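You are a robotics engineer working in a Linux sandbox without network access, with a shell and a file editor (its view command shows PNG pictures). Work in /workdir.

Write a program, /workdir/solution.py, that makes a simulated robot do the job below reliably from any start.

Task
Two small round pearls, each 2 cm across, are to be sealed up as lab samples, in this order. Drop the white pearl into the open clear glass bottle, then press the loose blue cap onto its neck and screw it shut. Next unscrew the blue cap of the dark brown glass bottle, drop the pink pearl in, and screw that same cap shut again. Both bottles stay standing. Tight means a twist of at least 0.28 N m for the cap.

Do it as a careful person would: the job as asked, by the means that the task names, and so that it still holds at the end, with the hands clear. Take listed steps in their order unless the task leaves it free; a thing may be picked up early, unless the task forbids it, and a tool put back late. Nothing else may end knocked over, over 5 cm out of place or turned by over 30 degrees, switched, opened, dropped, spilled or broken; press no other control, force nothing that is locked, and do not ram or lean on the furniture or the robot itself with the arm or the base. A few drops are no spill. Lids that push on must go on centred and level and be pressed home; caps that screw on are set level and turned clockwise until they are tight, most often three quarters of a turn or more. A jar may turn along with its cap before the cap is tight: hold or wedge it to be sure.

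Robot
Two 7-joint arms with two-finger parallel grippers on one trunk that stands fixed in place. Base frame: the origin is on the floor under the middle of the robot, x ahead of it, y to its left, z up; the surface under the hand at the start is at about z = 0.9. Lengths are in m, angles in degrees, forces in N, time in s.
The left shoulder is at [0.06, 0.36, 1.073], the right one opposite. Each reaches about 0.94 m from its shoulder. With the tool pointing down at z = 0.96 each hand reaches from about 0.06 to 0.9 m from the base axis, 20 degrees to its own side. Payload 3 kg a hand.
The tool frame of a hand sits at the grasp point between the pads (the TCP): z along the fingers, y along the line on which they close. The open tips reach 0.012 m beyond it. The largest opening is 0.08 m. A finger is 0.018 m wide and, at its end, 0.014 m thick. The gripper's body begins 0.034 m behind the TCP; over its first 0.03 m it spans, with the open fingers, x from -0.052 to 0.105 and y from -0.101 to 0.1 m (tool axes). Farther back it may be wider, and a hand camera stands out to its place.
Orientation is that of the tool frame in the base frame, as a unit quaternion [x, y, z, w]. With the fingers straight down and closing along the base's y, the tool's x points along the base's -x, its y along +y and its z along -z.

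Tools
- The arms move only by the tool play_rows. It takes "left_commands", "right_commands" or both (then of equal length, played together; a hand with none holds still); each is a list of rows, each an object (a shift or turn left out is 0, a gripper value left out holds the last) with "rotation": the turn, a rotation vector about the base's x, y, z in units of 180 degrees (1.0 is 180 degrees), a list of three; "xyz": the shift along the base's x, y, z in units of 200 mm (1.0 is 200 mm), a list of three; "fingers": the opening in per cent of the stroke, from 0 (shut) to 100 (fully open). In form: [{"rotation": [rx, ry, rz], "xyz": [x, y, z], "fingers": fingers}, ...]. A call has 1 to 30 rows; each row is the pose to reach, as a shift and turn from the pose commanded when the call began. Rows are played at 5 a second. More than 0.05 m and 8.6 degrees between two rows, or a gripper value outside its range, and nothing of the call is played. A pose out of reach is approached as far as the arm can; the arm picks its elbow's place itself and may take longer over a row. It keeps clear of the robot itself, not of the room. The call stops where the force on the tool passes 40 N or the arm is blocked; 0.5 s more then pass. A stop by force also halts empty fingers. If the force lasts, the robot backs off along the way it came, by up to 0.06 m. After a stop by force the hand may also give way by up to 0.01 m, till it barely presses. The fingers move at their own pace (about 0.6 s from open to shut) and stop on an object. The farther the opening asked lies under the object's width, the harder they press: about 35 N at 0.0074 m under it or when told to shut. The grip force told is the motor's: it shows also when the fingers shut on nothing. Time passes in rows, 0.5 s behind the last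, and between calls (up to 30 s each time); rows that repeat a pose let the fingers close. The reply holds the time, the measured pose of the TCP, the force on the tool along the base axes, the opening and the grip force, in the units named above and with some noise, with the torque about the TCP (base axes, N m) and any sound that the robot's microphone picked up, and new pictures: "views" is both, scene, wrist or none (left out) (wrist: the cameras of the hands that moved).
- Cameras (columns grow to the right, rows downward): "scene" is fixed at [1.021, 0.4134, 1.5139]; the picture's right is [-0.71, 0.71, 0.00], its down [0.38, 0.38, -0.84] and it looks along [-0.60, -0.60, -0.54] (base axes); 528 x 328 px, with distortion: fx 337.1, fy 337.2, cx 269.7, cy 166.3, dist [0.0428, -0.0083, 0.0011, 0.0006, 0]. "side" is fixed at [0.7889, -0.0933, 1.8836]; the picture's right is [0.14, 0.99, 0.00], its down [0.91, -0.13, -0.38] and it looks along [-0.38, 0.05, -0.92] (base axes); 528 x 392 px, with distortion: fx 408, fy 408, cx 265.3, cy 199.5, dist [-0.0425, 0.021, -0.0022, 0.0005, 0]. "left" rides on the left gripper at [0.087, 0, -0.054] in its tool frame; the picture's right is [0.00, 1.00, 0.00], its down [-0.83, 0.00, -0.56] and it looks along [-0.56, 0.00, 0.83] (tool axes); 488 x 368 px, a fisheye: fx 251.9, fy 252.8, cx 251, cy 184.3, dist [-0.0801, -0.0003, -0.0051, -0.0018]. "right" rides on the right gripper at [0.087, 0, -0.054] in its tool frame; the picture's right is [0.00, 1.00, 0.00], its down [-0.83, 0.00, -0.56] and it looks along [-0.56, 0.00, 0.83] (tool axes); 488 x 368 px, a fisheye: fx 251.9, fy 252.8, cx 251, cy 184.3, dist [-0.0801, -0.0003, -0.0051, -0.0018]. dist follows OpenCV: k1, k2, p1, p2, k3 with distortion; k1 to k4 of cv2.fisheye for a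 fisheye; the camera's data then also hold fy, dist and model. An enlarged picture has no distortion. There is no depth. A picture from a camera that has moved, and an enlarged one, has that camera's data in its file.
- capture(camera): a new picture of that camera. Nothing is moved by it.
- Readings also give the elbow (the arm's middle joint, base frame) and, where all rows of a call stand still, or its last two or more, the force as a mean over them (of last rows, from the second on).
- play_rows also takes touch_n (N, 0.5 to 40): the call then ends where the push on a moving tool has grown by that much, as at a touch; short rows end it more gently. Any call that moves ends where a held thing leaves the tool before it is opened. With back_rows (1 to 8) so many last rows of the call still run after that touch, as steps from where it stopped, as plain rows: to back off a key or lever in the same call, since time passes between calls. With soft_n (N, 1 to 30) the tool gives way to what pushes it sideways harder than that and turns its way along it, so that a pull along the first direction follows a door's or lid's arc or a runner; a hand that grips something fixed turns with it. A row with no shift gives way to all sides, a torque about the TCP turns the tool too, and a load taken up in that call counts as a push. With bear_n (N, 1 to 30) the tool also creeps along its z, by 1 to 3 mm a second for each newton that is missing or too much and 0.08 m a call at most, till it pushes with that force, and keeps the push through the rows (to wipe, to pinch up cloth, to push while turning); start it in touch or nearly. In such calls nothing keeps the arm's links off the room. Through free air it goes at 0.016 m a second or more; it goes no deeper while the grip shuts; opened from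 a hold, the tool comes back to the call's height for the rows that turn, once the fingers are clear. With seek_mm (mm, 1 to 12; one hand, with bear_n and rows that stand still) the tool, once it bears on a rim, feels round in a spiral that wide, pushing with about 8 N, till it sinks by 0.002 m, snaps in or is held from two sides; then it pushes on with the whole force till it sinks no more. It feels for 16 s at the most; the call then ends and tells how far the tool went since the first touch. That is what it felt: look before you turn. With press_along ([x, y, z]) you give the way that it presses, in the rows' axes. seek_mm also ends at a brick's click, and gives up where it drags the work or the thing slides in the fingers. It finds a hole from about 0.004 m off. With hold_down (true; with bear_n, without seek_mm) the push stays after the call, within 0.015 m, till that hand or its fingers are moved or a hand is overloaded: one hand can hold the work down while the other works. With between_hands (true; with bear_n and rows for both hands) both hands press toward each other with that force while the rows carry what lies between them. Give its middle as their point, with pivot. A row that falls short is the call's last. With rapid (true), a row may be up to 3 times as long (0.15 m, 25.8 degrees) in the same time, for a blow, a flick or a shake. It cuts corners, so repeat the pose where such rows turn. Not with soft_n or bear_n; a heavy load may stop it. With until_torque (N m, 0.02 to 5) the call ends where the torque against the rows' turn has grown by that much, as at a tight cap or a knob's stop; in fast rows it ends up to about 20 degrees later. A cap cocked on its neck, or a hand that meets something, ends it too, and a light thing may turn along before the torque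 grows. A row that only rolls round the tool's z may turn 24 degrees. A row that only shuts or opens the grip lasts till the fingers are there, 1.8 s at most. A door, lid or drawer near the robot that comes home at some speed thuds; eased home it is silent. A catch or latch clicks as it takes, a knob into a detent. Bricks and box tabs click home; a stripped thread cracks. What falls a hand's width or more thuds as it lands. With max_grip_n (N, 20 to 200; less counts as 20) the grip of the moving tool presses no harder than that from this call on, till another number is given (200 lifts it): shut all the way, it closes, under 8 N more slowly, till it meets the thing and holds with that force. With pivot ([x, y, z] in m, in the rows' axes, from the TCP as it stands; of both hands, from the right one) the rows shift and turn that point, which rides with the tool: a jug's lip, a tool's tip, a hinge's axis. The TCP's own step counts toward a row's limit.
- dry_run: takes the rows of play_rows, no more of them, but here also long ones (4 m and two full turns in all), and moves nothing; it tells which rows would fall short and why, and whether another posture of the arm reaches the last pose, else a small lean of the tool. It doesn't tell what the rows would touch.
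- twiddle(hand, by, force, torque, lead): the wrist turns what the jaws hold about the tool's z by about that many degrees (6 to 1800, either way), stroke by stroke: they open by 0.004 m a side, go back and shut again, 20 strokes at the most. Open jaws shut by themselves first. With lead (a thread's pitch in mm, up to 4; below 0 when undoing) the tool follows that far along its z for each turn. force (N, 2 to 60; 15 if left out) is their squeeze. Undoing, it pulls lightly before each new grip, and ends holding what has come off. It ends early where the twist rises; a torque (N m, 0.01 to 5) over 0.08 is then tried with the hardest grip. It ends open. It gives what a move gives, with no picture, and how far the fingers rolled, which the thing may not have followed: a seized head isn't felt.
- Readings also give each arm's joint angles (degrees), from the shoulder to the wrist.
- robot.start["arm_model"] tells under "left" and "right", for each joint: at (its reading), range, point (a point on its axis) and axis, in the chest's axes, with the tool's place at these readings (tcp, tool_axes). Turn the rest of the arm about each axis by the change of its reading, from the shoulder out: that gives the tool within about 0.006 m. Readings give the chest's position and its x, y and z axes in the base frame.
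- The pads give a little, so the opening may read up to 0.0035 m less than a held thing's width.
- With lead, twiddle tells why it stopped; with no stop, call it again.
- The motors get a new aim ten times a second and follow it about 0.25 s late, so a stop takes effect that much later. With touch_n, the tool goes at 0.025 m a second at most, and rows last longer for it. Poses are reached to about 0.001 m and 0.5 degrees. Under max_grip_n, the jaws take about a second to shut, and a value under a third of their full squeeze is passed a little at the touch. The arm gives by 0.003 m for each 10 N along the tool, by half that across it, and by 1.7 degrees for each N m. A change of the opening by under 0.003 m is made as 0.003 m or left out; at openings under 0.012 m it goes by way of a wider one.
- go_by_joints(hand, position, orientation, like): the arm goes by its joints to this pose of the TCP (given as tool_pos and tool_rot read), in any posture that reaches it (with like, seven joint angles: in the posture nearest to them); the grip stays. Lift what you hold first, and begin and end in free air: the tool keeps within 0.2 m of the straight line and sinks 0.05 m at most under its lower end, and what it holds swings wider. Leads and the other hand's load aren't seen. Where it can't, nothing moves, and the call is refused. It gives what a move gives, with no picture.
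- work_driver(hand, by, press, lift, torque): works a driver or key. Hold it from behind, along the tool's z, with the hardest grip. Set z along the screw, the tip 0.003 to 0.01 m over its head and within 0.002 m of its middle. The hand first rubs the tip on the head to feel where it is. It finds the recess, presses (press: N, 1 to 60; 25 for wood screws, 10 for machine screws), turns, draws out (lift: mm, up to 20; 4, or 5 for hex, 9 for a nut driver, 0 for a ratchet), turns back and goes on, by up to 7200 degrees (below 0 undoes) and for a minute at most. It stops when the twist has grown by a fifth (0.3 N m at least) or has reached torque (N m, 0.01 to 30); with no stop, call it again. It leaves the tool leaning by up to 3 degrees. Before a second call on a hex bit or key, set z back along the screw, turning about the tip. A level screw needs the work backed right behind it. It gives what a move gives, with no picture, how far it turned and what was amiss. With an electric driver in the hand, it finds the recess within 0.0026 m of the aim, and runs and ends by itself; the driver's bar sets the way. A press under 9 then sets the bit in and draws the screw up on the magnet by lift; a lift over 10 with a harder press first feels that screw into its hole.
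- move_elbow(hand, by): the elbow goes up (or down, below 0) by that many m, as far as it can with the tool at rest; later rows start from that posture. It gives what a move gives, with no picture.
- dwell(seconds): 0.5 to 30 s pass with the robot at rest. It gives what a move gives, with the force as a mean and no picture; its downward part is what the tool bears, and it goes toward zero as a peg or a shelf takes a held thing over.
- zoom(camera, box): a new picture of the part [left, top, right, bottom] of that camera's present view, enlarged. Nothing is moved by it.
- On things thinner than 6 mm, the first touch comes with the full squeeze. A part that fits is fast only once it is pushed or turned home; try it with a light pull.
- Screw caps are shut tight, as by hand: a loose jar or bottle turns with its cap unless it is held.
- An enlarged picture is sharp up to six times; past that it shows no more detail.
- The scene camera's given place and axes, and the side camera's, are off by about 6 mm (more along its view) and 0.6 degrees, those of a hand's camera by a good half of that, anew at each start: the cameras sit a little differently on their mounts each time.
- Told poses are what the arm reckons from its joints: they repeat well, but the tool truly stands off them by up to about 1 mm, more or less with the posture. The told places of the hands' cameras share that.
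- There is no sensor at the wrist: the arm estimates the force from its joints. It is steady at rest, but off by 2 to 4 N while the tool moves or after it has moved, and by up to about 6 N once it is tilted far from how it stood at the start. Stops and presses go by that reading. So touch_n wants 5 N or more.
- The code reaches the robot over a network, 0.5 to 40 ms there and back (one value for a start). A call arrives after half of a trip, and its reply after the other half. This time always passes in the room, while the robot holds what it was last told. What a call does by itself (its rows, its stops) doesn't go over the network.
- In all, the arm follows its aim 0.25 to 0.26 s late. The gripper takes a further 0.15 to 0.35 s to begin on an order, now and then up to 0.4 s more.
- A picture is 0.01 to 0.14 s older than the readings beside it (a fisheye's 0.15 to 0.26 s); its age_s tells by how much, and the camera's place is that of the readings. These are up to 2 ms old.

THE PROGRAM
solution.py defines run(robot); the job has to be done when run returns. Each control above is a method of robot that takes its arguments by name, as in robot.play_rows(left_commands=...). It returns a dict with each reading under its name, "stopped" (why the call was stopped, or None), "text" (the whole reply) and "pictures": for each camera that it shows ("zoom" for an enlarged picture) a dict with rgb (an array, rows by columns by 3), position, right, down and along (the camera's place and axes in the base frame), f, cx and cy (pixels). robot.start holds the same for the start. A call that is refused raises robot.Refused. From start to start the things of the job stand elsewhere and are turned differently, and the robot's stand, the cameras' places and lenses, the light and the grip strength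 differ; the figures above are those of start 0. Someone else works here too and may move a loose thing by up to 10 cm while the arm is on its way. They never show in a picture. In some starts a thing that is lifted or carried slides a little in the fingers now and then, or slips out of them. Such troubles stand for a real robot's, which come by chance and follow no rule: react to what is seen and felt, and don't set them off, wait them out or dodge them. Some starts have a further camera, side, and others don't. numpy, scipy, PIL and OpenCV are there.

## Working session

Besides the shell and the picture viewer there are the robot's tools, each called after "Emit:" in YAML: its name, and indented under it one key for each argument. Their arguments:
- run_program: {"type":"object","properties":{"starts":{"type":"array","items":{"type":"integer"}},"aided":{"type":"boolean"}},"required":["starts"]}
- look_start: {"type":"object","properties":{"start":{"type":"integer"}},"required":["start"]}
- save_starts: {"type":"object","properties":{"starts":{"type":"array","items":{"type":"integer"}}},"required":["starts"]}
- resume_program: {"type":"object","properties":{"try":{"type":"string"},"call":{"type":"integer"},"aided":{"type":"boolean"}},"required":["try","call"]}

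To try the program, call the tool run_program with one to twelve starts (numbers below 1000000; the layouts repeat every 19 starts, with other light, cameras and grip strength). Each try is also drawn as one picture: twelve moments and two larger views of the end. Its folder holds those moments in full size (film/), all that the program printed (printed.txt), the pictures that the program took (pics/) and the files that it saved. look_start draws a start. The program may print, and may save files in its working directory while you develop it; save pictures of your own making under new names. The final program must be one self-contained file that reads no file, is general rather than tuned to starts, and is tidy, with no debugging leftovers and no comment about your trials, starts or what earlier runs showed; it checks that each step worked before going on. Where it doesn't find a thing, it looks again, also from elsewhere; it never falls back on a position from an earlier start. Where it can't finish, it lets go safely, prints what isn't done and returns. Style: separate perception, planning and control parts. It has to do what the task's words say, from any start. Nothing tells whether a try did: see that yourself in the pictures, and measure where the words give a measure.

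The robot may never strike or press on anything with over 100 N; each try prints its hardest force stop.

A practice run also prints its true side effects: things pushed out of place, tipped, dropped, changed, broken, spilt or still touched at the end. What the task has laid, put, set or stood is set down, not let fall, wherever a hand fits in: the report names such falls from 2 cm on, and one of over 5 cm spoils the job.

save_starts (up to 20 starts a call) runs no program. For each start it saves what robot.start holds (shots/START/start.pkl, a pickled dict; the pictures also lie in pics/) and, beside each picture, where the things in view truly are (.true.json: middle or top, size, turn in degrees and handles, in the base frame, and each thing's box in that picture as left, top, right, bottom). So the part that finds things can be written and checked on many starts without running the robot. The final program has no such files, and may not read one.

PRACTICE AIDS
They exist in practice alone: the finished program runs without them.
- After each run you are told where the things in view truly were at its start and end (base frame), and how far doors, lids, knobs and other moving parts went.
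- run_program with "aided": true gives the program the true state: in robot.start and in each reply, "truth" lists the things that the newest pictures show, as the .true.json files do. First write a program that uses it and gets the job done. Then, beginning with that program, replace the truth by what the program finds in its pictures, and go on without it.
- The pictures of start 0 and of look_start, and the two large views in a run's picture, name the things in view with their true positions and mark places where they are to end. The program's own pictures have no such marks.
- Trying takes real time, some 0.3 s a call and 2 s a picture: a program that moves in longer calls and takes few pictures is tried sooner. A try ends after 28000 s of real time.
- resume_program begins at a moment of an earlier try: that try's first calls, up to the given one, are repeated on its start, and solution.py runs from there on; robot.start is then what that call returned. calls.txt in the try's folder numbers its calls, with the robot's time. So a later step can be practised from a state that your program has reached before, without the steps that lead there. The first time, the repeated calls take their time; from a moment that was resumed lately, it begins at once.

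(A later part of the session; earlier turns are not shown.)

```bash
cd /workdir && wc -l src/*.py && cat build.sh && cat src/a_head.py && cat src/c_planning.py
```

```text
   68 src/a_head.py
  387 src/b_perception.py
  596 src/c_planning.py
  131 src/d_control.py
  504 src/e_job.py
 1686 total
#!/bin/bash
cd /workdir
if [ "$1" = final ]; then cat src/[a-e]_*.py > solution.py; else cat src/[a-e]_*.py dev/tail.py $2 > solution.py; fi
python3 -m py_compile solution.py && wc -l solution.py
"""Seal a white and a pink pearl in two screw-cap bottles, with a two-armed robot.

Perception  finds the things in the hand cameras' pictures and maps the free part of the table.
Planning    picks hand poses and arm postures that keep clear of everything on the table.
Control     moves a hand, grips, presses, turns and takes pictures.
The job     puts these together, checks each step and tries again after a mishap.

Lengths are in m, angles in degrees, forces in N and torques in N m, all in the base frame.
"""
from dataclasses import dataclass, field, replace
from functools import lru_cache
from itertools import chain, product

import cv2
import numpy as np
from scipy.optimize import least_squares
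from scipy.spatial.distance import cdist
from scipy.spatial.transform import Rotation

TABLE = 0.9
BOTTLE_RADIUS = 0.035
BOTTLE_SHOULDER = TABLE + 0.1
BOTTLE_TOP = TABLE + 0.136
MOUTH_RADII = (0.0155, 0.0185)
CAP_RADIUS = 0.0233
CAP_HEIGHT = 0.0258
CAP_SHUT = TABLE + 0.129  # height of the middle of a cap that is screwed home
THREAD_PITCH = 0.0035
PEARL_RADIUS = 0.0111
PEARL_HEIGHT = 0.0125

SIDES = ("left", "right")
UP = np.array([0.0, 0.0, 1.0])


class Mishap(Exception):
    """A step did not go as it should; the job may look again and retry it."""


def unit(v):
    v = np.asarray(v, float)
    return v / np.linalg.norm(v, axis=-1, keepdims=True)


def turn(axis, degrees):
    """Rotation matrix about a unit axis; a stack of them for an array of angles."""
    x, y, z = axis
    k = np.array([[0, -z, y], [z, 0, -x], [-y, x, 0]])
    a = np.radians(degrees)[..., None, None]
    return np.eye(3) + np.sin(a) * k + (1 - np.cos(a)) * (k @ k)


def apply(rot, v):
    return np.einsum("...ij,...j->...i", rot, v)


def at_height(xy, z):
    return np.array([xy[0], xy[1], z], float)


def apart(a, b):
    """Level distance between two places."""
    return float(np.hypot(a[0] - b[0], a[1] - b[1]))


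def circle(radius, z=0.0, count=120):
    a = np.linspace(0, 2 * np.pi, count, endpoint=False)
    return np.c_[radius * np.cos(a), radius * np.sin(a), np.full(count, z)]


# ------------------------------------------------------------------------------------------------ planning

FULLY_OPEN = 0.08
OVER_BOTTLES = BOTTLE_TOP + 0.08  # TCP height at which a hand and its load pass over the bottles
CLUTTER_TOP = TABLE + 0.03
EASY_REACH = 0.72  # level distance from a shoulder
BETWEEN_ARMS = np.array([0.61, 0.0])  # the place that both arms reach best
HOLD_HEIGHT = TABLE + 0.058
TWIST_HEIGHT = CAP_SHUT + 0.007
LOOKOUTS = ((0.5, 0.25, 180), (0.62, 0.1, 110), (0.62, 0.1, 250))  # ahead of a shoulder, inward of it, camera's side
TILT_RANGE = (-25, 55)  # of a hand that holds a cap on the table
CAP_IN_HAND = np.array([0, 0, 0.005])  # where a cap's middle is meant to be, in the tool frame
HALF_STROKE = 35  # a hand on the cap can turn this far either way without meeting the holding hand's camera


def angle_about(axis, a, b):
    sine = np.cross(a, b) @ axis
    cosine = (a * b).sum(-1) - (a @ axis) * (b @ axis)
    return np.degrees(np.arctan2(sine, cosine))


def two_turns(outer, inner, a, b):
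    """Angles about two axes that take direction a to b: both solutions stacked, NaN where there is none."""
    a, b = np.broadcast_arrays(unit(a), unit(b))
    cos = outer @ inner
    normal = np.cross(outer, inner)
    alpha = (b @ outer - cos * (a @ inner)) / (1 - cos ** 2)
    beta = (a @ inner - cos * (b @ outer)) / (1 - cos ** 2)
    rest = (1 - alpha ** 2 - beta ** 2 - 2 * alpha * beta * cos) / (normal @ normal)
    gamma = np.sqrt(np.where(rest >= 0, rest, np.nan))[:, None]
    flat = alpha[:, None] * outer + beta[:, None] * inner
    between = np.concatenate([flat + gamma * normal, flat - gamma * normal])
    return angle_about(outer, between, np.tile(b, (2, 1))), angle_about(inner, np.tile(a, (2, 1)), between)


def spaced(a, b, step):
    """Evenly spaced values from a to b, at most `step` apart in each coordinate."""
    return np.linspace(a, b, int(np.ceil(np.abs(np.subtract(b, a)).max() / step)) + 1)


def pointing(azimuth, tilt=0):
    """Tool axes with the camera out toward `azimuth` and the fingers down, or tilted up that way (90 is level)."""
    return turn(UP, azimuth + 180) @ turn((0, 1, 0), 180 + tilt)


def azimuth_of(direction):
    return np.degrees(np.arctan2(direction[1], direction[0]))


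class Arm:
    """Kinematics of one arm, and balls that cover its links."""

    def __init__(self, start, side):
        model = start["arm_model"][side]
        axes, origin = np.array(start["chest axes"], float), np.array(start["chest position"], float)
        self.side = side
        self.at = np.array(model["at"], float)
        self.low, self.high = np.array(model["range"], float).T
        self.point = origin + np.array(model["point"]) @ axes
        self.axis = unit(np.array(model["axis"]) @ axes)
        self.tcp = origin + np.array(model["tcp"]) @ axes
        self.rot = Rotation.from_matrix((np.array(model["tool_axes"]) @ axes).T).as_matrix()
        self.shoulder = self.point[0]
        self.link, self.centres, self.radii = self._cover()
        parked = self.postures(self.shoulder + (0.42, 0.1 * self.shoulder[1], 0.25), pointing(180))
        self.rest = parked[np.abs(parked[:, [0, 2, 4]]).sum(1).argmin()]

    def _cover(self):
        shoulder, bend, elbow, wrist = self.point[[0, 2, 3, 4]]
        fore = self.axis[4] * np.sign(self.axis[4] @ (wrist - elbow))
        out, z = self.axis[5] * np.sign(self.axis[0] @ UP), self.rot[:, 2]
        rods = [(2, shoulder, 0.25 * shoulder + 0.75 * bend, 0.06),
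                (2, 0.25 * shoulder + 0.75 * bend, elbow, 0.065),
                (3, elbow - 0.055 * self.axis[3], elbow + 0.055 * self.axis[3], 0.06),
                (3, elbow, wrist - 0.3 * fore, 0.065),
                (4, wrist - 0.3 * fore, wrist - 0.22 * fore, 0.058),
                (4, wrist - 0.2 * fore + 0.03 * out, wrist - 0.1 * fore + 0.08 * out, 0.045),
                (4, wrist - 0.1 * fore + 0.085 * out, wrist + 0.085 * out, 0.042),
                (4, wrist + 0.075 * out, wrist + 0.04 * out, 0.058),
                (5, wrist + 0.02 * out, wrist - 0.005 * out, 0.055),
                (5, wrist, self.tcp - 0.21 * z, 0.05),
                (5, self.tcp - 0.25 * z, self.tcp - 0.14 * z, 0.047)]
        balls = [(link, centre, radius) for link, a, b, radius in rods for centre in spaced(a, b, 0.6 * radius)]
        return map(np.array, zip(*balls))

    def links(self, q):
        """Turn and shift of each link from where the model has it, for an array of postures."""
        q = np.atleast_2d(q)
        rot, shift = np.tile(np.eye(3), (len(q), 1, 1)), np.zeros((len(q), 3))
        rots, shifts = [], []
        for k in range(7):
            step = turn(self.axis[k], q[:, k] - self.at[k])
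            shift = shift + apply(rot, self.point[k] - step @ self.point[k])
            rot = rot @ step
            rots.append(rot)
            shifts.append(shift)
        return np.stack(rots, 1), np.stack(shifts, 1)

    def tool(self, q):
        rots, shifts = self.links(q)
        return rots[:, 6] @ self.tcp + shifts[:, 6], rots[:, 6] @ self.rot

    def body(self, q):
        rots, shifts = self.links(q)
        return apply(rots[:, self.link], self.centres) + shifts[:, self.link]

    def slack(self, q, swing=0):
        """Degrees to the nearest joint limit or to a straight elbow, with the last joint swinging either way."""
        play = np.minimum(q - self.low, self.high - q)
        play[..., 6] -= swing
        return np.minimum(play.min(-1), q[..., 3] - 27)

    def postures(self, pos, rot):
        """The postures that reach a pose, one set for every few degrees of the last joint."""
        shoulder, elbow, wrist, flange = self.point[[0, 3, 4, 6]]
        axis = self.axis
        d7 = np.arange(self.low[6], self.high[6], 2.0) - self.at[6]
        whole = rot @ self.rot.T
        r6 = whole @ turn(axis[6], -d7)
        moved = pos + whole @ (flange - self.tcp) + r6 @ (wrist - flange)
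        upper, lower = np.linalg.norm(shoulder - elbow), np.linalg.norm(wrist - elbow)
        cos = (upper ** 2 + lower ** 2 - ((moved - shoulder) ** 2).sum(1)) / (2 * upper * lower)
        d7, r6, moved, cos = (values[np.abs(cos) < 1] for values in (d7, r6, moved, cos))
        folded = angle_about(axis[3], wrist - elbow, shoulder - elbow)
        d4 = folded - np.sign(folded) * np.degrees(np.arccos(cos))
        r4 = turn(axis[3], d4)
        from_forearm = apply(r4.swapaxes(1, 2), shoulder - elbow) + elbow - wrist
        d5, d6 = two_turns(axis[4], axis[5], apply(r6.swapaxes(1, 2), shoulder - moved), from_forearm)
        r3 = np.tile(r6, (2, 1, 1)) @ (np.tile(r4, (2, 1, 1)) @ turn(axis[4], d5) @ turn(axis[5], d6)).swapaxes(1, 2)
        d1, d2 = two_turns(axis[0], axis[1], axis[2], r3 @ axis[2])
        rest = (turn(axis[0], d1) @ turn(axis[1], d2)).swapaxes(1, 2) @ np.tile(r3, (2, 1, 1))
        d3 = angle_about(axis[2], axis[1], rest @ axis[1])
        q = self.at + np.c_[d1, d2, d3, np.tile(d4, 4), np.tile(d5, 2), np.tile(d6, 2), np.tile(d7, 4)]
        q = (q - self.low) % 360 + self.low
        return q[self.slack(q) > 0]


def hand_boxes(opening):
    """Boxes (low and high corner, in tool axes) that cover a hand: four for the body, four for the fingers."""
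    body = [((-0.022, -0.103, -0.07), (0.022, 0.103, -0.035)),
            ((-0.036, -0.103, -0.142), (0.036, 0.103, -0.07)),
            ((-0.052, -0.017, -0.086), (-0.022, 0.017, -0.045)),
            ((0.036, -0.013, -0.095), (0.111, 0.013, -0.05))]
    fingers = [((-0.009, way * opening / 2, back), (0.009, way * (opening / 2 + thick), back + 0.024))
               for way in (-1, 1) for back, thick in ((-0.012, 0.016), (-0.036, 0.026))]
    return np.sort(np.array(body + fingers), axis=1)


@lru_cache
def hand_points(opening):
    """Points on the surface of the hand's body, and of its fingers."""
    groups = []
    for low, high in hand_boxes(opening):
        points = np.array(list(product(*(spaced(a, b, 0.015) for a, b in zip(low, high)))))
        groups.append(points[(np.isclose(points, low) | np.isclose(points, high)).any(1)])
    return np.vstack(groups[:4]), np.vstack(groups[4:])


def corner_gap(across, up):
    """Distance from an upright column, given the distances from its side and from its top."""
    return np.hypot(np.maximum(across, 0), np.maximum(up, 0)) + np.minimum(np.maximum(across, up), 0)


def distance_from(mask):
    return cv2.distanceTransform((~mask).astype(np.uint8), cv2.DIST_L2, 5) * WORK_AREA.step


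@dataclass
class Room:
    """What one arm has to keep clear of."""
    from_clutter: np.ndarray  # level distance, over the work area
    columns: list  # (place, radius, top) of the known things
    other: Arm
    other_posture: np.ndarray
    failed_ways: list  # others are preferred to these, so that a retry doesn't meet the same trouble

    def gaps(self, points, radius):
        """Least distances of each set of balls from the table, the things on it, the other arm and its hand."""
        z = points[..., 2]
        things = corner_gap(WORK_AREA.read(self.from_clutter, points) - 0.003, z - CLUTTER_TOP)
        for place, size, top in self.columns:
            across = np.linalg.norm(points[..., :2] - place[:2], axis=-1) - size
            things = np.minimum(things, corner_gap(across, z - top) - 0.003)
        balls = cdist(points.reshape(-1, 3), self.other.body(self.other_posture)[0]) - self.other.radii
        arm = balls.min(1).reshape(z.shape) - 0.015
        hand = np.full(z.shape, np.inf)
        near = arm < 0.2
        pos, rot = (part[0] for part in self.other.tool(self.other_posture))
        local, boxes = ((points[near] - pos) @ rot)[:, None], hand_boxes(FULLY_OPEN)
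        outside = np.maximum(np.maximum(boxes[:, 0] - local, local - boxes[:, 1]), 0)
        hand[near] = np.linalg.norm(outside, axis=-1).min(1) - 0.001
        return np.stack([(gap - radius).min(-1) for gap in (z - TABLE, things, arm, hand)], -1)

    def hand_gaps(self, pos, rot, opening):
        """Gaps of the hand's body and fingers at each of some poses."""
        return np.concatenate([self.gaps(pos[:, None] + points @ rot.swapaxes(-1, -2), margin)
                               for points, margin in zip(hand_points(opening), (0.003, 0))], -1)

    def arm_gaps(self, arm, q):
        return self.gaps(arm.body(q), arm.radii + 0.005)


@dataclass(eq=False)
class Thing:
    name: str
    look: Look
    width: float
    dark_glass: bool = None  # bottles only
    on_table: bool = True  # it belongs to the things that should show on the table
    place: np.ndarray = None  # where it was last seen there
    axis: np.ndarray = field(default_factory=UP.copy)  # and how it lay

    @property
    def is_bottle(self):
        return self.dark_glass is not None

    @property
    def is_upright(self):
        return self.axis[2] > 0.5

    @property
    def centre(self):
        return at_height(self.place, self.look.height_at(self.axis))

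    def note(self, seen):
        self.look, self.place, self.axis = seen.look, seen.place, seen.look.axis(seen, self.axis)

    def lies_like(self, other):
        return apart(self.place, other.place) < 0.012 and self.axis @ other.axis > np.cos(np.radians(15))

    def columns(self):
        if self.is_bottle:
            return [(self.place, BOTTLE_RADIUS, BOTTLE_SHOULDER + 0.005), (self.place, CAP_RADIUS, BOTTLE_TOP + 0.011)]
        return [(self.place, self.width / 2, 2 * self.centre[2] - TABLE)]


@dataclass
class Grasp:
    """How a cap sits between the fingers, in the tool frame."""
    centre: np.ndarray
    axis: np.ndarray

    @property
    def tilt(self):
        """The hand's tilt at which the cap is upright."""
        return np.degrees(np.arctan2(self.axis[0], -self.axis[2]))


@dataclass
class Table:
    """What is known of the table: the things of the job, and level distances from all else and from its edge."""
    things: list
    from_clutter: np.ndarray
    from_edge: np.ndarray
    failed_ways: list = field(default_factory=list)

    def lying_about(self, but=None):
        return [thing for thing in self.things if thing.on_table and thing.place is not None and thing is not but]

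    def supposing(self, thing, place):
        """The table as it would be with a thing upright at another place, or taken away (None)."""
        return replace(self, things=[replace(t, place=place, axis=UP) if t is thing else t for t in self.things])

    def named(self, name):
        return next(thing for thing in self.things if thing.name == name)

    def is_taken(self, place, but):
< truncated lines 349-363 >
...r, self.columns(but), other, other_posture, self.failed_ways)

    def from_things(self, but=None):
        return np.min([np.linalg.norm(WORK_AREA.xy - thing.place, axis=-1) - thing.width / 2
                       for thing in self.lying_about(but)], 0)

    def free_spots(self, thing, near):
        """Places with bare table round them for this thing, the roomiest and nearest to `near` first."""
        room = np.min([self.from_clutter, self.from_edge, self.from_things(but=thing) - 0.03], 0)
        xy, room = WORK_AREA.xy[::15, ::15].reshape(-1, 2), room[::15, ::15].ravel()
        cost = np.linalg.norm(xy - near[:2], axis=1) - 3 * np.minimum(room, 0.1)
        return [xy[k] for k in np.argsort(cost) if room[k] > thing.width / 2 + 0.025]

    def in_free_line(self, thing, spots):
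        """Those of the spots to which a thing can go straight over bare table."""
        room = np.min([self.from_clutter, self.from_edge, self.from_things(but=thing)], 0) - thing.width / 2
        return [spot for spot in spots if (WORK_AREA.read(room, spaced(thing.place, spot, 0.01)[3:]) > 0.012).all()]


def crowding(gaps):
    """A cost that grows as gaps shrink below three centimetres, and is endless where one closes."""
    cost = 2 * np.maximum(1 - gaps / 0.03, 0) ** 2 + 4 * np.maximum(1 - gaps / 0.006, 0) ** 2
    return np.where(gaps > 0, cost, np.inf).sum(-1)


@dataclass
class Way:
    """A hand's approach at one orientation: from the first stop, in free air, straight on through the others."""
    arm: Arm
    rot: np.ndarray
    stops: np.ndarray
    opening: float
    cost: float = 0.0
    swing: float = 0.0  # the hand is to turn this far either way at the last stop
    postures: np.ndarray = None

    def shifted(self, offset):
        return replace(self, stops=self.stops + at_height(offset, 0))

    def is_like(self, other):
        return (self.arm is other.arm and np.linalg.norm(self.stops[-1] - other.stops[-1]) < 0.02
                and np.abs(self.rot - other.rot).max() < 0.4)


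def posture_chains(way):
    """Each posture at the way's first stop, with those that the arm passes from there by the least joint motion."""
    path = np.vstack([way.stops[:1]] + [spaced(a, b, 0.06)[1:] for a, b in zip(way.stops, way.stops[1:])])
    passed = []
    for pos in path:
        postures = way.arm.postures(pos, way.rot)
        if not len(postures):
            return np.empty((0, len(path), 7))
        passed.append(postures[cdist(passed[-1], postures).argmin(1)] if passed else postures)
    chains = np.stack(passed, 1)
    return chains[np.abs(np.diff(chains, axis=1)).max((1, 2)) < 25]


def rated(way, room, limit=np.inf):
    """The way with its best postures and its full cost. None if it can't be gone, or only above the limit."""
    arm, chains = way.arm, posture_chains(way)
    slack = arm.slack(chains, way.swing).min(1)
    strain = np.abs(chains[:, 0] - arm.rest) @ [1, 1, 1, 0.3, 0.6, 0.3, 0.2] / 100
    costs = way.cost + 3 * sum(map(way.is_like, room.failed_ways))
    costs = costs + np.where(slack > 4, strain + 3 * np.maximum(1 - slack / 25, 0) ** 2, np.inf)
    if not (costs < limit).any():
        return None
    path = np.vstack([spaced(a, b, 0.03) for a, b in zip(way.stops, way.stops[1:])])
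    swings = turn(UP, spaced(-way.swing, way.swing, 20)) @ way.rot
    costs += crowding(np.minimum(room.hand_gaps(path, way.rot, way.opening).min(0),
                                 room.hand_gaps(way.stops[-1:], swings, way.opening).min(0)))
    best = [k for k in np.argsort(costs)[:60:2] if costs[k] < limit]
    if not best:
        return None
    gaps = room.arm_gaps(arm, chains[best].reshape(-1, 7)).reshape(len(best), chains.shape[1], -1)
    costs = costs[best] + crowding(gaps.min(1))
    return replace(way, cost=costs.min(), postures=chains[best[costs.argmin()]]) if costs.min() < limit else None


def cheapest(ways, room, count=1):
    """Up to `count` ways that can be gone, the cheapest first."""
    found = []
    for way in sorted(ways, key=lambda w: w.cost):
        limit = found[-1].cost if len(found) == count else np.inf
        if way.cost < limit and (way := rated(way, room, limit)):
            found = sorted(found + [way], key=lambda w: w.cost)[:count]
    return found


def from_above(arm, rot, stops, opening, cost=0.0, swing=0.0, height=OVER_BOTTLES):
    """Ways down through these stops: from straight above them, and from nearer to the shoulder."""
    top = at_height(stops[0], height)
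    inward = unit((arm.shoulder - top) * (1, 1, 0))
    return [Way(arm, rot, np.array([top + pull * inward, *stops]), opening, cost + 20 * pull, swing)
            for pull in (0, 0.04)]


def fingers_over(point, azimuth, tilt, lift):
    """The pose that has the middle of the pads' lowest corner region on a point, and the tips `lift` under it."""
    rot = pointing(azimuth, tilt)
    lean = np.radians(tilt)
    across = -0.011 * np.sin(lean)
    lowest = 0.012 * np.cos(lean) + 0.009 * abs(np.sin(lean))
    along = (lowest - lift + across * np.sin(lean)) / np.cos(lean)
    return point - rot @ (across, 0, along), rot


def pearl_ways(arm, centre, opening, pause):
    """Ways that bring the pads' ends to a pearl's middle, upright or, to reach farther, leaning."""
    ways = []
    for azimuth, tilt in product(range(0, 360, 15), (0, 15, -15, 30, 45)):
        pos, rot = fingers_over(centre, azimuth, tilt, 0.004)
        ways += from_above(arm, rot, [pos + pause * UP, pos], opening, cost=abs(tilt) / 12)
    return ways


def cap_ways(arm, centre, rot, in_hand=CAP_IN_HAND, cost=0.0):
    pos = centre - rot @ in_hand
    return from_above(arm, rot, [pos + 0.055 * UP, pos], 0.066, cost)


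def pick_ways(arm, thing):
    """Ways to take a pearl or a cap from the table; a fallen cap so that the hand can then tilt it toward upright."""
    if thing.look is not LOOSE_CAP:
        return pearl_ways(arm, thing.centre, 0.04, pause=0.04)
    if abs(thing.axis[2]) < 0.5:
        options = product((azimuth_of(thing.axis), azimuth_of(-thing.axis)), range(TILT_RANGE[0], 50, 10))
    else:
        options = product(range(0, 360, 15), [0] if thing.is_upright else [TILT_RANGE[0], TILT_RANGE[0] + 10])
    ways = []
    for rot in (pointing(*option) for option in options):
        tilt = Grasp(CAP_IN_HAND, thing.axis @ rot).tilt
        lean_left = abs(tilt - np.clip(tilt, *TILT_RANGE))
        ways += cap_ways(arm, thing.centre, rot, cost=max(lean_left - 25, 0) / 2)
    return ways


def put_ways(arm, thing, spot, grasp):
    """Ways to set a pearl or a cap on the table; the cap as near to upright as the hand can tilt."""
    if thing.look is not LOOSE_CAP:
        return pearl_ways(arm, at_height(spot, thing.look.height), 0.04, pause=0.04)
    ways = []
    for azimuth, lean in product(range(0, 360, 15), (0, np.clip(grasp.tilt, -20, 20))):
        rot = pointing(azimuth, np.clip(grasp.tilt - lean, *TILT_RANGE))
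        centre = at_height(spot, LOOSE_CAP.height_at(rot @ grasp.axis))
        ways += cap_ways(arm, centre, rot, grasp.centre, cost=abs(lean))
    return ways


def drop_ways(arm, place):
    """Ways that bring a pearl just over a bottle's mouth."""
    return pearl_ways(arm, at_height(place, BOTTLE_TOP + 0.009), 0.03, pause=0.016)


def peek_ways(arm, place, camera):
    """Ways that have the camera, which is at this point of the tool frame, straight over a bottle's mouth."""
    ways = []
    for azimuth, tilt in product(range(0, 360, 30), (0, 15)):
        rot = pointing(azimuth, -tilt)
        pos = at_height(place - (rot @ camera)[:2], OVER_BOTTLES)
        ways.append(Way(arm, rot, np.array([pos, pos + 0.001 * UP]), FULLY_OPEN, tilt / 15))
    return ways


def lookout_way(arm, ahead, inward, azimuth):
    pos = arm.shoulder + (ahead, -inward * np.sign(arm.shoulder[1]), 0.17)
    return Way(arm, pointing(azimuth), np.array([pos, pos + 0.001 * UP]), FULLY_OPEN)


def calibration_ways(arm, place):
    """Ways to look at a bottle's top from two heights with the hand turned far either way: over it or short of it."""
    inward = unit(arm.shoulder[:2] - place)
    options = [(0, azimuth, swing, cost) for azimuth in range(0, 360, 30) for swing, cost in ((90, 0), (60, 1))]
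    options += [(short, azimuth_of(inward), 90, 30 * short) for short in (0.05, 0.1, 0.15)]
    ways = []
    for short, azimuth, swing, cost in options:
        stops = [at_height(place + short * inward, BOTTLE_TOP + z) for z in (0.09, 0.04)]
        ways += from_above(arm, pointing(azimuth), stops, FULLY_OPEN, cost, swing, BOTTLE_TOP + 0.1)
    return ways


def hold_ways(arm, place):
    """Ways that lower a level hand behind a bottle and then take it round the body."""
    ways = []
    for azimuth, (back, cost) in product(range(-135, 136, 5), ((0.035, 0), (0.015, 1))):
        rot = pointing(azimuth, 86)
        ahead = unit(rot[:, 2] * (1, 1, 0))
        pos = at_height(place, HOLD_HEIGHT) - 0.004 * ahead
        behind = pos - back * ahead
        stops = [at_height(behind, BOTTLE_TOP + 0.11), at_height(behind, BOTTLE_TOP + 0.03), behind, pos]
        ways.append(Way(arm, rot, np.array(stops), FULLY_OPEN, cost))
    return ways


def twist_ways(arm, place, hold_rot):
    """Ways down onto a held bottle's cap, with the camera away from the holding hand."""
    stops = [at_height(place, TWIST_HEIGHT + z) for z in (0.03, 0)]
    return from_above(arm, pointing(azimuth_of(hold_rot[:, 2])), stops, 0.06, swing=HALF_STROKE)


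def carry_ways(arm, place, spot):
    """Ways that take a bottle by its top and carry it, barely lifted, to another spot."""
    stops = [at_height(place, CAP_SHUT + 0.037), at_height(place, CAP_SHUT), at_height(spot, CAP_SHUT)]
    return [way for azimuth in range(0, 360, 15) for way in from_above(arm, pointing(azimuth), stops, 0.066)]


def work_cost(table, hold, worker, bottle):
    """What it costs the other arm to work a held bottle's top and to fetch a loose cap; endless if it can't."""
    tasks = [(twist_ways(worker, bottle.place, hold.rot), bottle)]
    tasks += [(pick_ways(worker, thing), thing) for thing in table.lying_about() if thing.look is LOOSE_CAP]
    cost = 0
    for ways, thing in tasks:
        found = cheapest(ways, table.room(hold.arm, hold.postures[-1], thing))
        if not found:
            return np.inf
        cost += found[0].cost
    return cost


def plan_hold(table, holder, worker, bottle):
    """The best way for one arm to hold a bottle while the other works; None if there is none."""
    choices = []
    for way in cheapest(hold_ways(holder, bottle.place), table.room(worker, worker.rest, bottle), count=30):
        if (work := work_cost(table, way, worker, bottle)) < np.inf:
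            choices.append(replace(way, cost=way.cost + work))
        if len(choices) == 4:
            break
    return min(choices, key=lambda w: w.cost, default=None)


def best_hold(table, arms, bottle):
    """The better of the two arms' holds; None if neither has one."""
    ways = [plan_hold(table, *pair, bottle) for pair in (arms, arms[::-1])]
    return min(filter(None, ways), key=lambda w: w.cost, default=None)


def spots_for(table, arm, thing, near):
    """Free spots within an arm's easy reach; of two that are as roomy, first the one more toward the other arm."""
    spots = table.free_spots(thing, (near[:2] + BETWEEN_ARMS) / 2)
    return [spot for spot in spots if apart(spot, arm.shoulder) < EASY_REACH][:100]


def handy_spots(spots, table, arms, bottle, cap):
    """Those of the spots from which the cap can be fetched while this bottle is held."""
    holds = [(plan_hold(table.supposing(cap, None), *pair, bottle), pair[1]) for pair in (arms, arms[::-1])]
    for spot in spots:
        after = table.supposing(cap, spot)
        if any(hold and work_cost(after, hold, worker, bottle) < np.inf
               and rated(hold, after.room(worker, worker.rest, bottle)) for hold, worker in holds):
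            yield spot


def carries(table, arms, bottle, spot):
    """Each arm's best way to carry a bottle to a spot, if it has one."""
    return [way for arm, other in (arms, arms[::-1])
            for way in cheapest(carry_ways(arm, bottle.place, spot), table.room(other, other.rest, bottle))]


def plan_carry(table, arms, bottle, cap):
    """A way to carry a bottle to a spot nearby where it can be held and worked."""
    spots = table.free_spots(bottle, (bottle.place + BETWEEN_ARMS) / 2)
    spots = table.in_free_line(bottle, [spot for spot in spots if apart(spot, bottle.place) > 0.04])
    for scene in (table, table.supposing(cap, None)):  # if need be, the cap is moved out of the way afterwards
        choices = []
        for spot in spots[:20]:
            after = scene.supposing(bottle, spot)
            ways = carries(table, arms, bottle, spot)
            if ways and (hold := best_hold(after, arms, after.named(bottle.name))):
                choices += [replace(way, cost=way.cost + hold.cost + 20 * apart(spot, bottle.place)) for way in ways]
            if len(choices) >= 6:
                break
        if choices:
            return min(choices, key=lambda w: w.cost)
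    return None


def plan_return(table, arms, bottle, home):
    """A way to carry a bottle back to where it stood, or if need be to a spot a little short of that."""
    spots = [home + short * unit(bottle.place - home) for short in (0, 0.01, 0.02, 0.03)]
    for spot in table.in_free_line(bottle, spots):
        if ways := carries(table, arms, bottle, spot):
            return min(ways, key=lambda w: w.cost)
    return None


def route(arm, room, start, goal, opening):
    """Postures that take the arm from start to goal by its joints, clear of the room. None if none is found."""
    def raised(q, degrees):
        return q - np.array([0, degrees, 0, 0, 0, 0, 0])

    def gaps(q):
        return np.c_[room.hand_gaps(*arm.tool(q), opening), room.arm_gaps(arm, q)].min(0)

    middle = (start + goal) / 2
    detours = [[]]
    for degrees in (8, 16, 30):
        detours += [[raised(middle, degrees)], [raised(start, degrees), raised(goal, degrees)]]
    detours += [[arm.rest], [raised(start, 20), arm.rest, raised(goal, 20)]]
    scatter = np.random.default_rng(0).normal(size=(200, 7)) * np.linspace(8, 30, 200)[:, None]
    detours += [[via] for via in raised(middle, 10) + scatter if arm.slack(via) > 3]

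    wanted = np.minimum(gaps(np.array([start, goal])) - 0.003, 0.03)
    best, least_lack = None, 0.02
    for detour in detours:
        legs = list(zip([start] + detour, detour + [goal]))
        path = np.vstack([spaced(a, b, 4) for a, b in legs])
        left = gaps(path)
        lack = (wanted - left).max()
        if lack < least_lack and (left > np.minimum(wanted, 0.005)).all() and arm.slack(path[1:]).min() > 0:
            best, least_lack = legs, lack
        if least_lack <= 0:
            break
    return best and [a + (b - a) * t for a, b in best
                     for t in spaced(0, 1, 60 / max(60, np.abs(b - a)[:6].max()))[1:]]
```

```bash
cd /workdir && cat src/d_control.py
```

```text
# ------------------------------------------------------------------------------------------------- control

GENTLE_GRIP, FIRM_GRIP, FULL_GRIP = 20, 30, 200


class Hand:
    """One arm's gripper and camera."""

    def __init__(self, robot, side, readings):
        self.robot, self.side, self.readings = robot, side, readings
        self.arm = Arm(robot.start, side)
        self.mount = np.zeros(6)
        self.load = None  # the loose thing that it carries
        self.grasp = None  # how that sits between the fingers, if it is a cap
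        self.way_out = []  # places that lead back to free air, the last one first
        self._steady = False
        self._lens = robot.start["pictures"][side]
        self._lens_axes = {axis: self._lens[axis] @ self.rot for axis in ("right", "down", "along")}
        self.camera = (self._lens["position"] - self.pos) @ self.rot  # in the tool frame

    def _reading(self, name):
        return np.array(self.readings[f"{self.side}_{name}"], float)

    pos = property(lambda self: self._reading("tool_pos"))
    rot = property(lambda self: Rotation.from_quat(self._reading("tool_rot")).as_matrix())
    joints = property(lambda self: self._reading("joint angles"))
    width = property(lambda self: float(self._reading("width")))
    torque = property(lambda self: self._reading("ft_torque") @ UP)

    def is_at(self, posture):
        pos, rot = self.arm.tool(posture)
        return (np.linalg.norm(self.pos - pos) < 0.005 and np.abs(self.rot - rot).max() < 0.03
                and np.abs(self.joints - posture).max() < 20)

    def _call(self, control, may_stop=False, **arguments):
        """Make a call and keep its readings. Tells whether it was stopped, which is a mishap unless expected."""
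        try:
            reply = control(**arguments)
        except self.robot.Refused as refusal:
            raise Mishap(f"the {self.side} arm refused a move: {refusal}") from refusal
        self.readings.update(reply)
        self._steady = False
        if self.load is not None and self.width < self.load.width - 0.008:
            lost, self.load = self.load, None
            raise Mishap(f"the {lost.name} slipped out of the {self.side} hand")
        if reply["stopped"] and not may_stop:
            raise Mishap(f"the {self.side} hand was stopped: {reply['stopped']}")
        return bool(reply["stopped"])

    def _play(self, rows, **options):
        return self._call(self.robot.play_rows, **{f"{self.side}_commands": rows}, **options)

    def step(self, shift=(0, 0, 0), spin=(0, 0, 0), pace=(0.03, 8), **options):
        """Shift, and turn by a rotation vector, at most at this pace (m and degrees) a row."""
        shift, spin = np.array(shift, float), np.array(spin, float)
        count = int(np.clip(np.ceil(max(np.linalg.norm(shift) / pace[0], np.linalg.norm(spin) / pace[1])), 1, 30))
        return self._play([{"xyz": (shift * k / count / 0.2).tolist(), "rotation": (spin * k / count / 180).tolist()}
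                           for k in range(1, count + 1)], **options)

    def move(self, pos, rot=None, **options):
        spin = np.zeros(3) if rot is None else Rotation.from_matrix(rot @ self.rot.T).as_rotvec(degrees=True)
        return self.step(pos - self.pos, spin, **options)

    def screw(self, angle, **options):
        """Turn counter-clockwise, as seen from above, and follow a cap's thread."""
        return self.step(THREAD_PITCH * angle / 360 * UP, angle * UP, **options)

    def settle(self, pos, rot=None, within=0.0012):
        """Correct the small error that a move leaves."""
        for _ in range(4):
            if np.linalg.norm(pos - self.pos) < within:
                return
            self.move(pos, rot)
        if np.linalg.norm(pos - self.pos) > within + 0.002:
            raise Mishap(f"the {self.side} hand did not reach its place")

    def advance(self, pos, rot, guarded=False, within=0.0015):
        """Go on along an approach and keep the way back. A guarded move is slow and stops at a touch."""
        self.way_out.append(self.pos)
        self.move(pos, rot, **({"pace": (0.005, 4), "touch_n": 10} if guarded else {}))
        self.settle(pos, rot, within)

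    def back_out(self):
        while self.way_out:
            self.move(self.way_out[-1], pace=(0.02, 8))
            self.way_out.pop()

    def travel(self, postures):
        for q in postures:
            pos, rot = self.arm.tool(q)
            self._call(self.robot.go_by_joints, hand=self.side, position=pos[0].tolist(),
                       orientation=Rotation.from_matrix(rot[0]).as_quat().tolist(), like=q.tolist())

    def open(self, width):
        self.load = None
        if abs(self.width - width) > 0.002:
            self._play([{"fingers": 100 * width / FULLY_OPEN}] * 2)

    def grip(self, width, force):
        """Shut the fingers, which must meet something of this width."""
        self._play([{"fingers": 0}] * 3, max_grip_n=force)
        if not -0.005 < self.width - width < 0.0035:
            raise Mishap(f"the {self.side} hand shut to {self.width:.4f} m, not on a thing {width:.4f} m wide")

    def press(self, force, **options):
        """Creep along the fingers until they push with this force."""
        self._play([{"xyz": [0, 0, 0]}] * 12, may_stop=True, bear_n=force, **options)

    def pause(self):
        """Wait till the readings are steady and the camera has caught up with the last move."""
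        if not self._steady:
            self._call(self.robot.dwell, seconds=0.5)
        self._steady = True

    def wide_view(self):
        self.pause()
        return View(self.robot.capture(camera=self.side)["pictures"][self.side], self.mount)

    def close_view(self, point, radius):
        """An enlarged view of the ball round a point."""
        self.pause()
        lens = {**self._lens, **{name: self.rot @ axis for name, axis in self._lens_axes.items()},
                "position": self.pos + self.rot @ self.camera}
        view = View(lens, self.mount)
        size = np.array(view.rgb.shape[1::-1])
        half = np.clip(np.arcsin(min(radius / np.linalg.norm(point - view.origin), 1)) * lens["f"], 40, 150)
        middle = np.clip(view.project(point), half, size - half)
        box = np.r_[middle - half, middle + half].astype(int).tolist()
        return View(self.robot.zoom(camera=self.side, box=box)["pictures"]["zoom"], self.mount)
```

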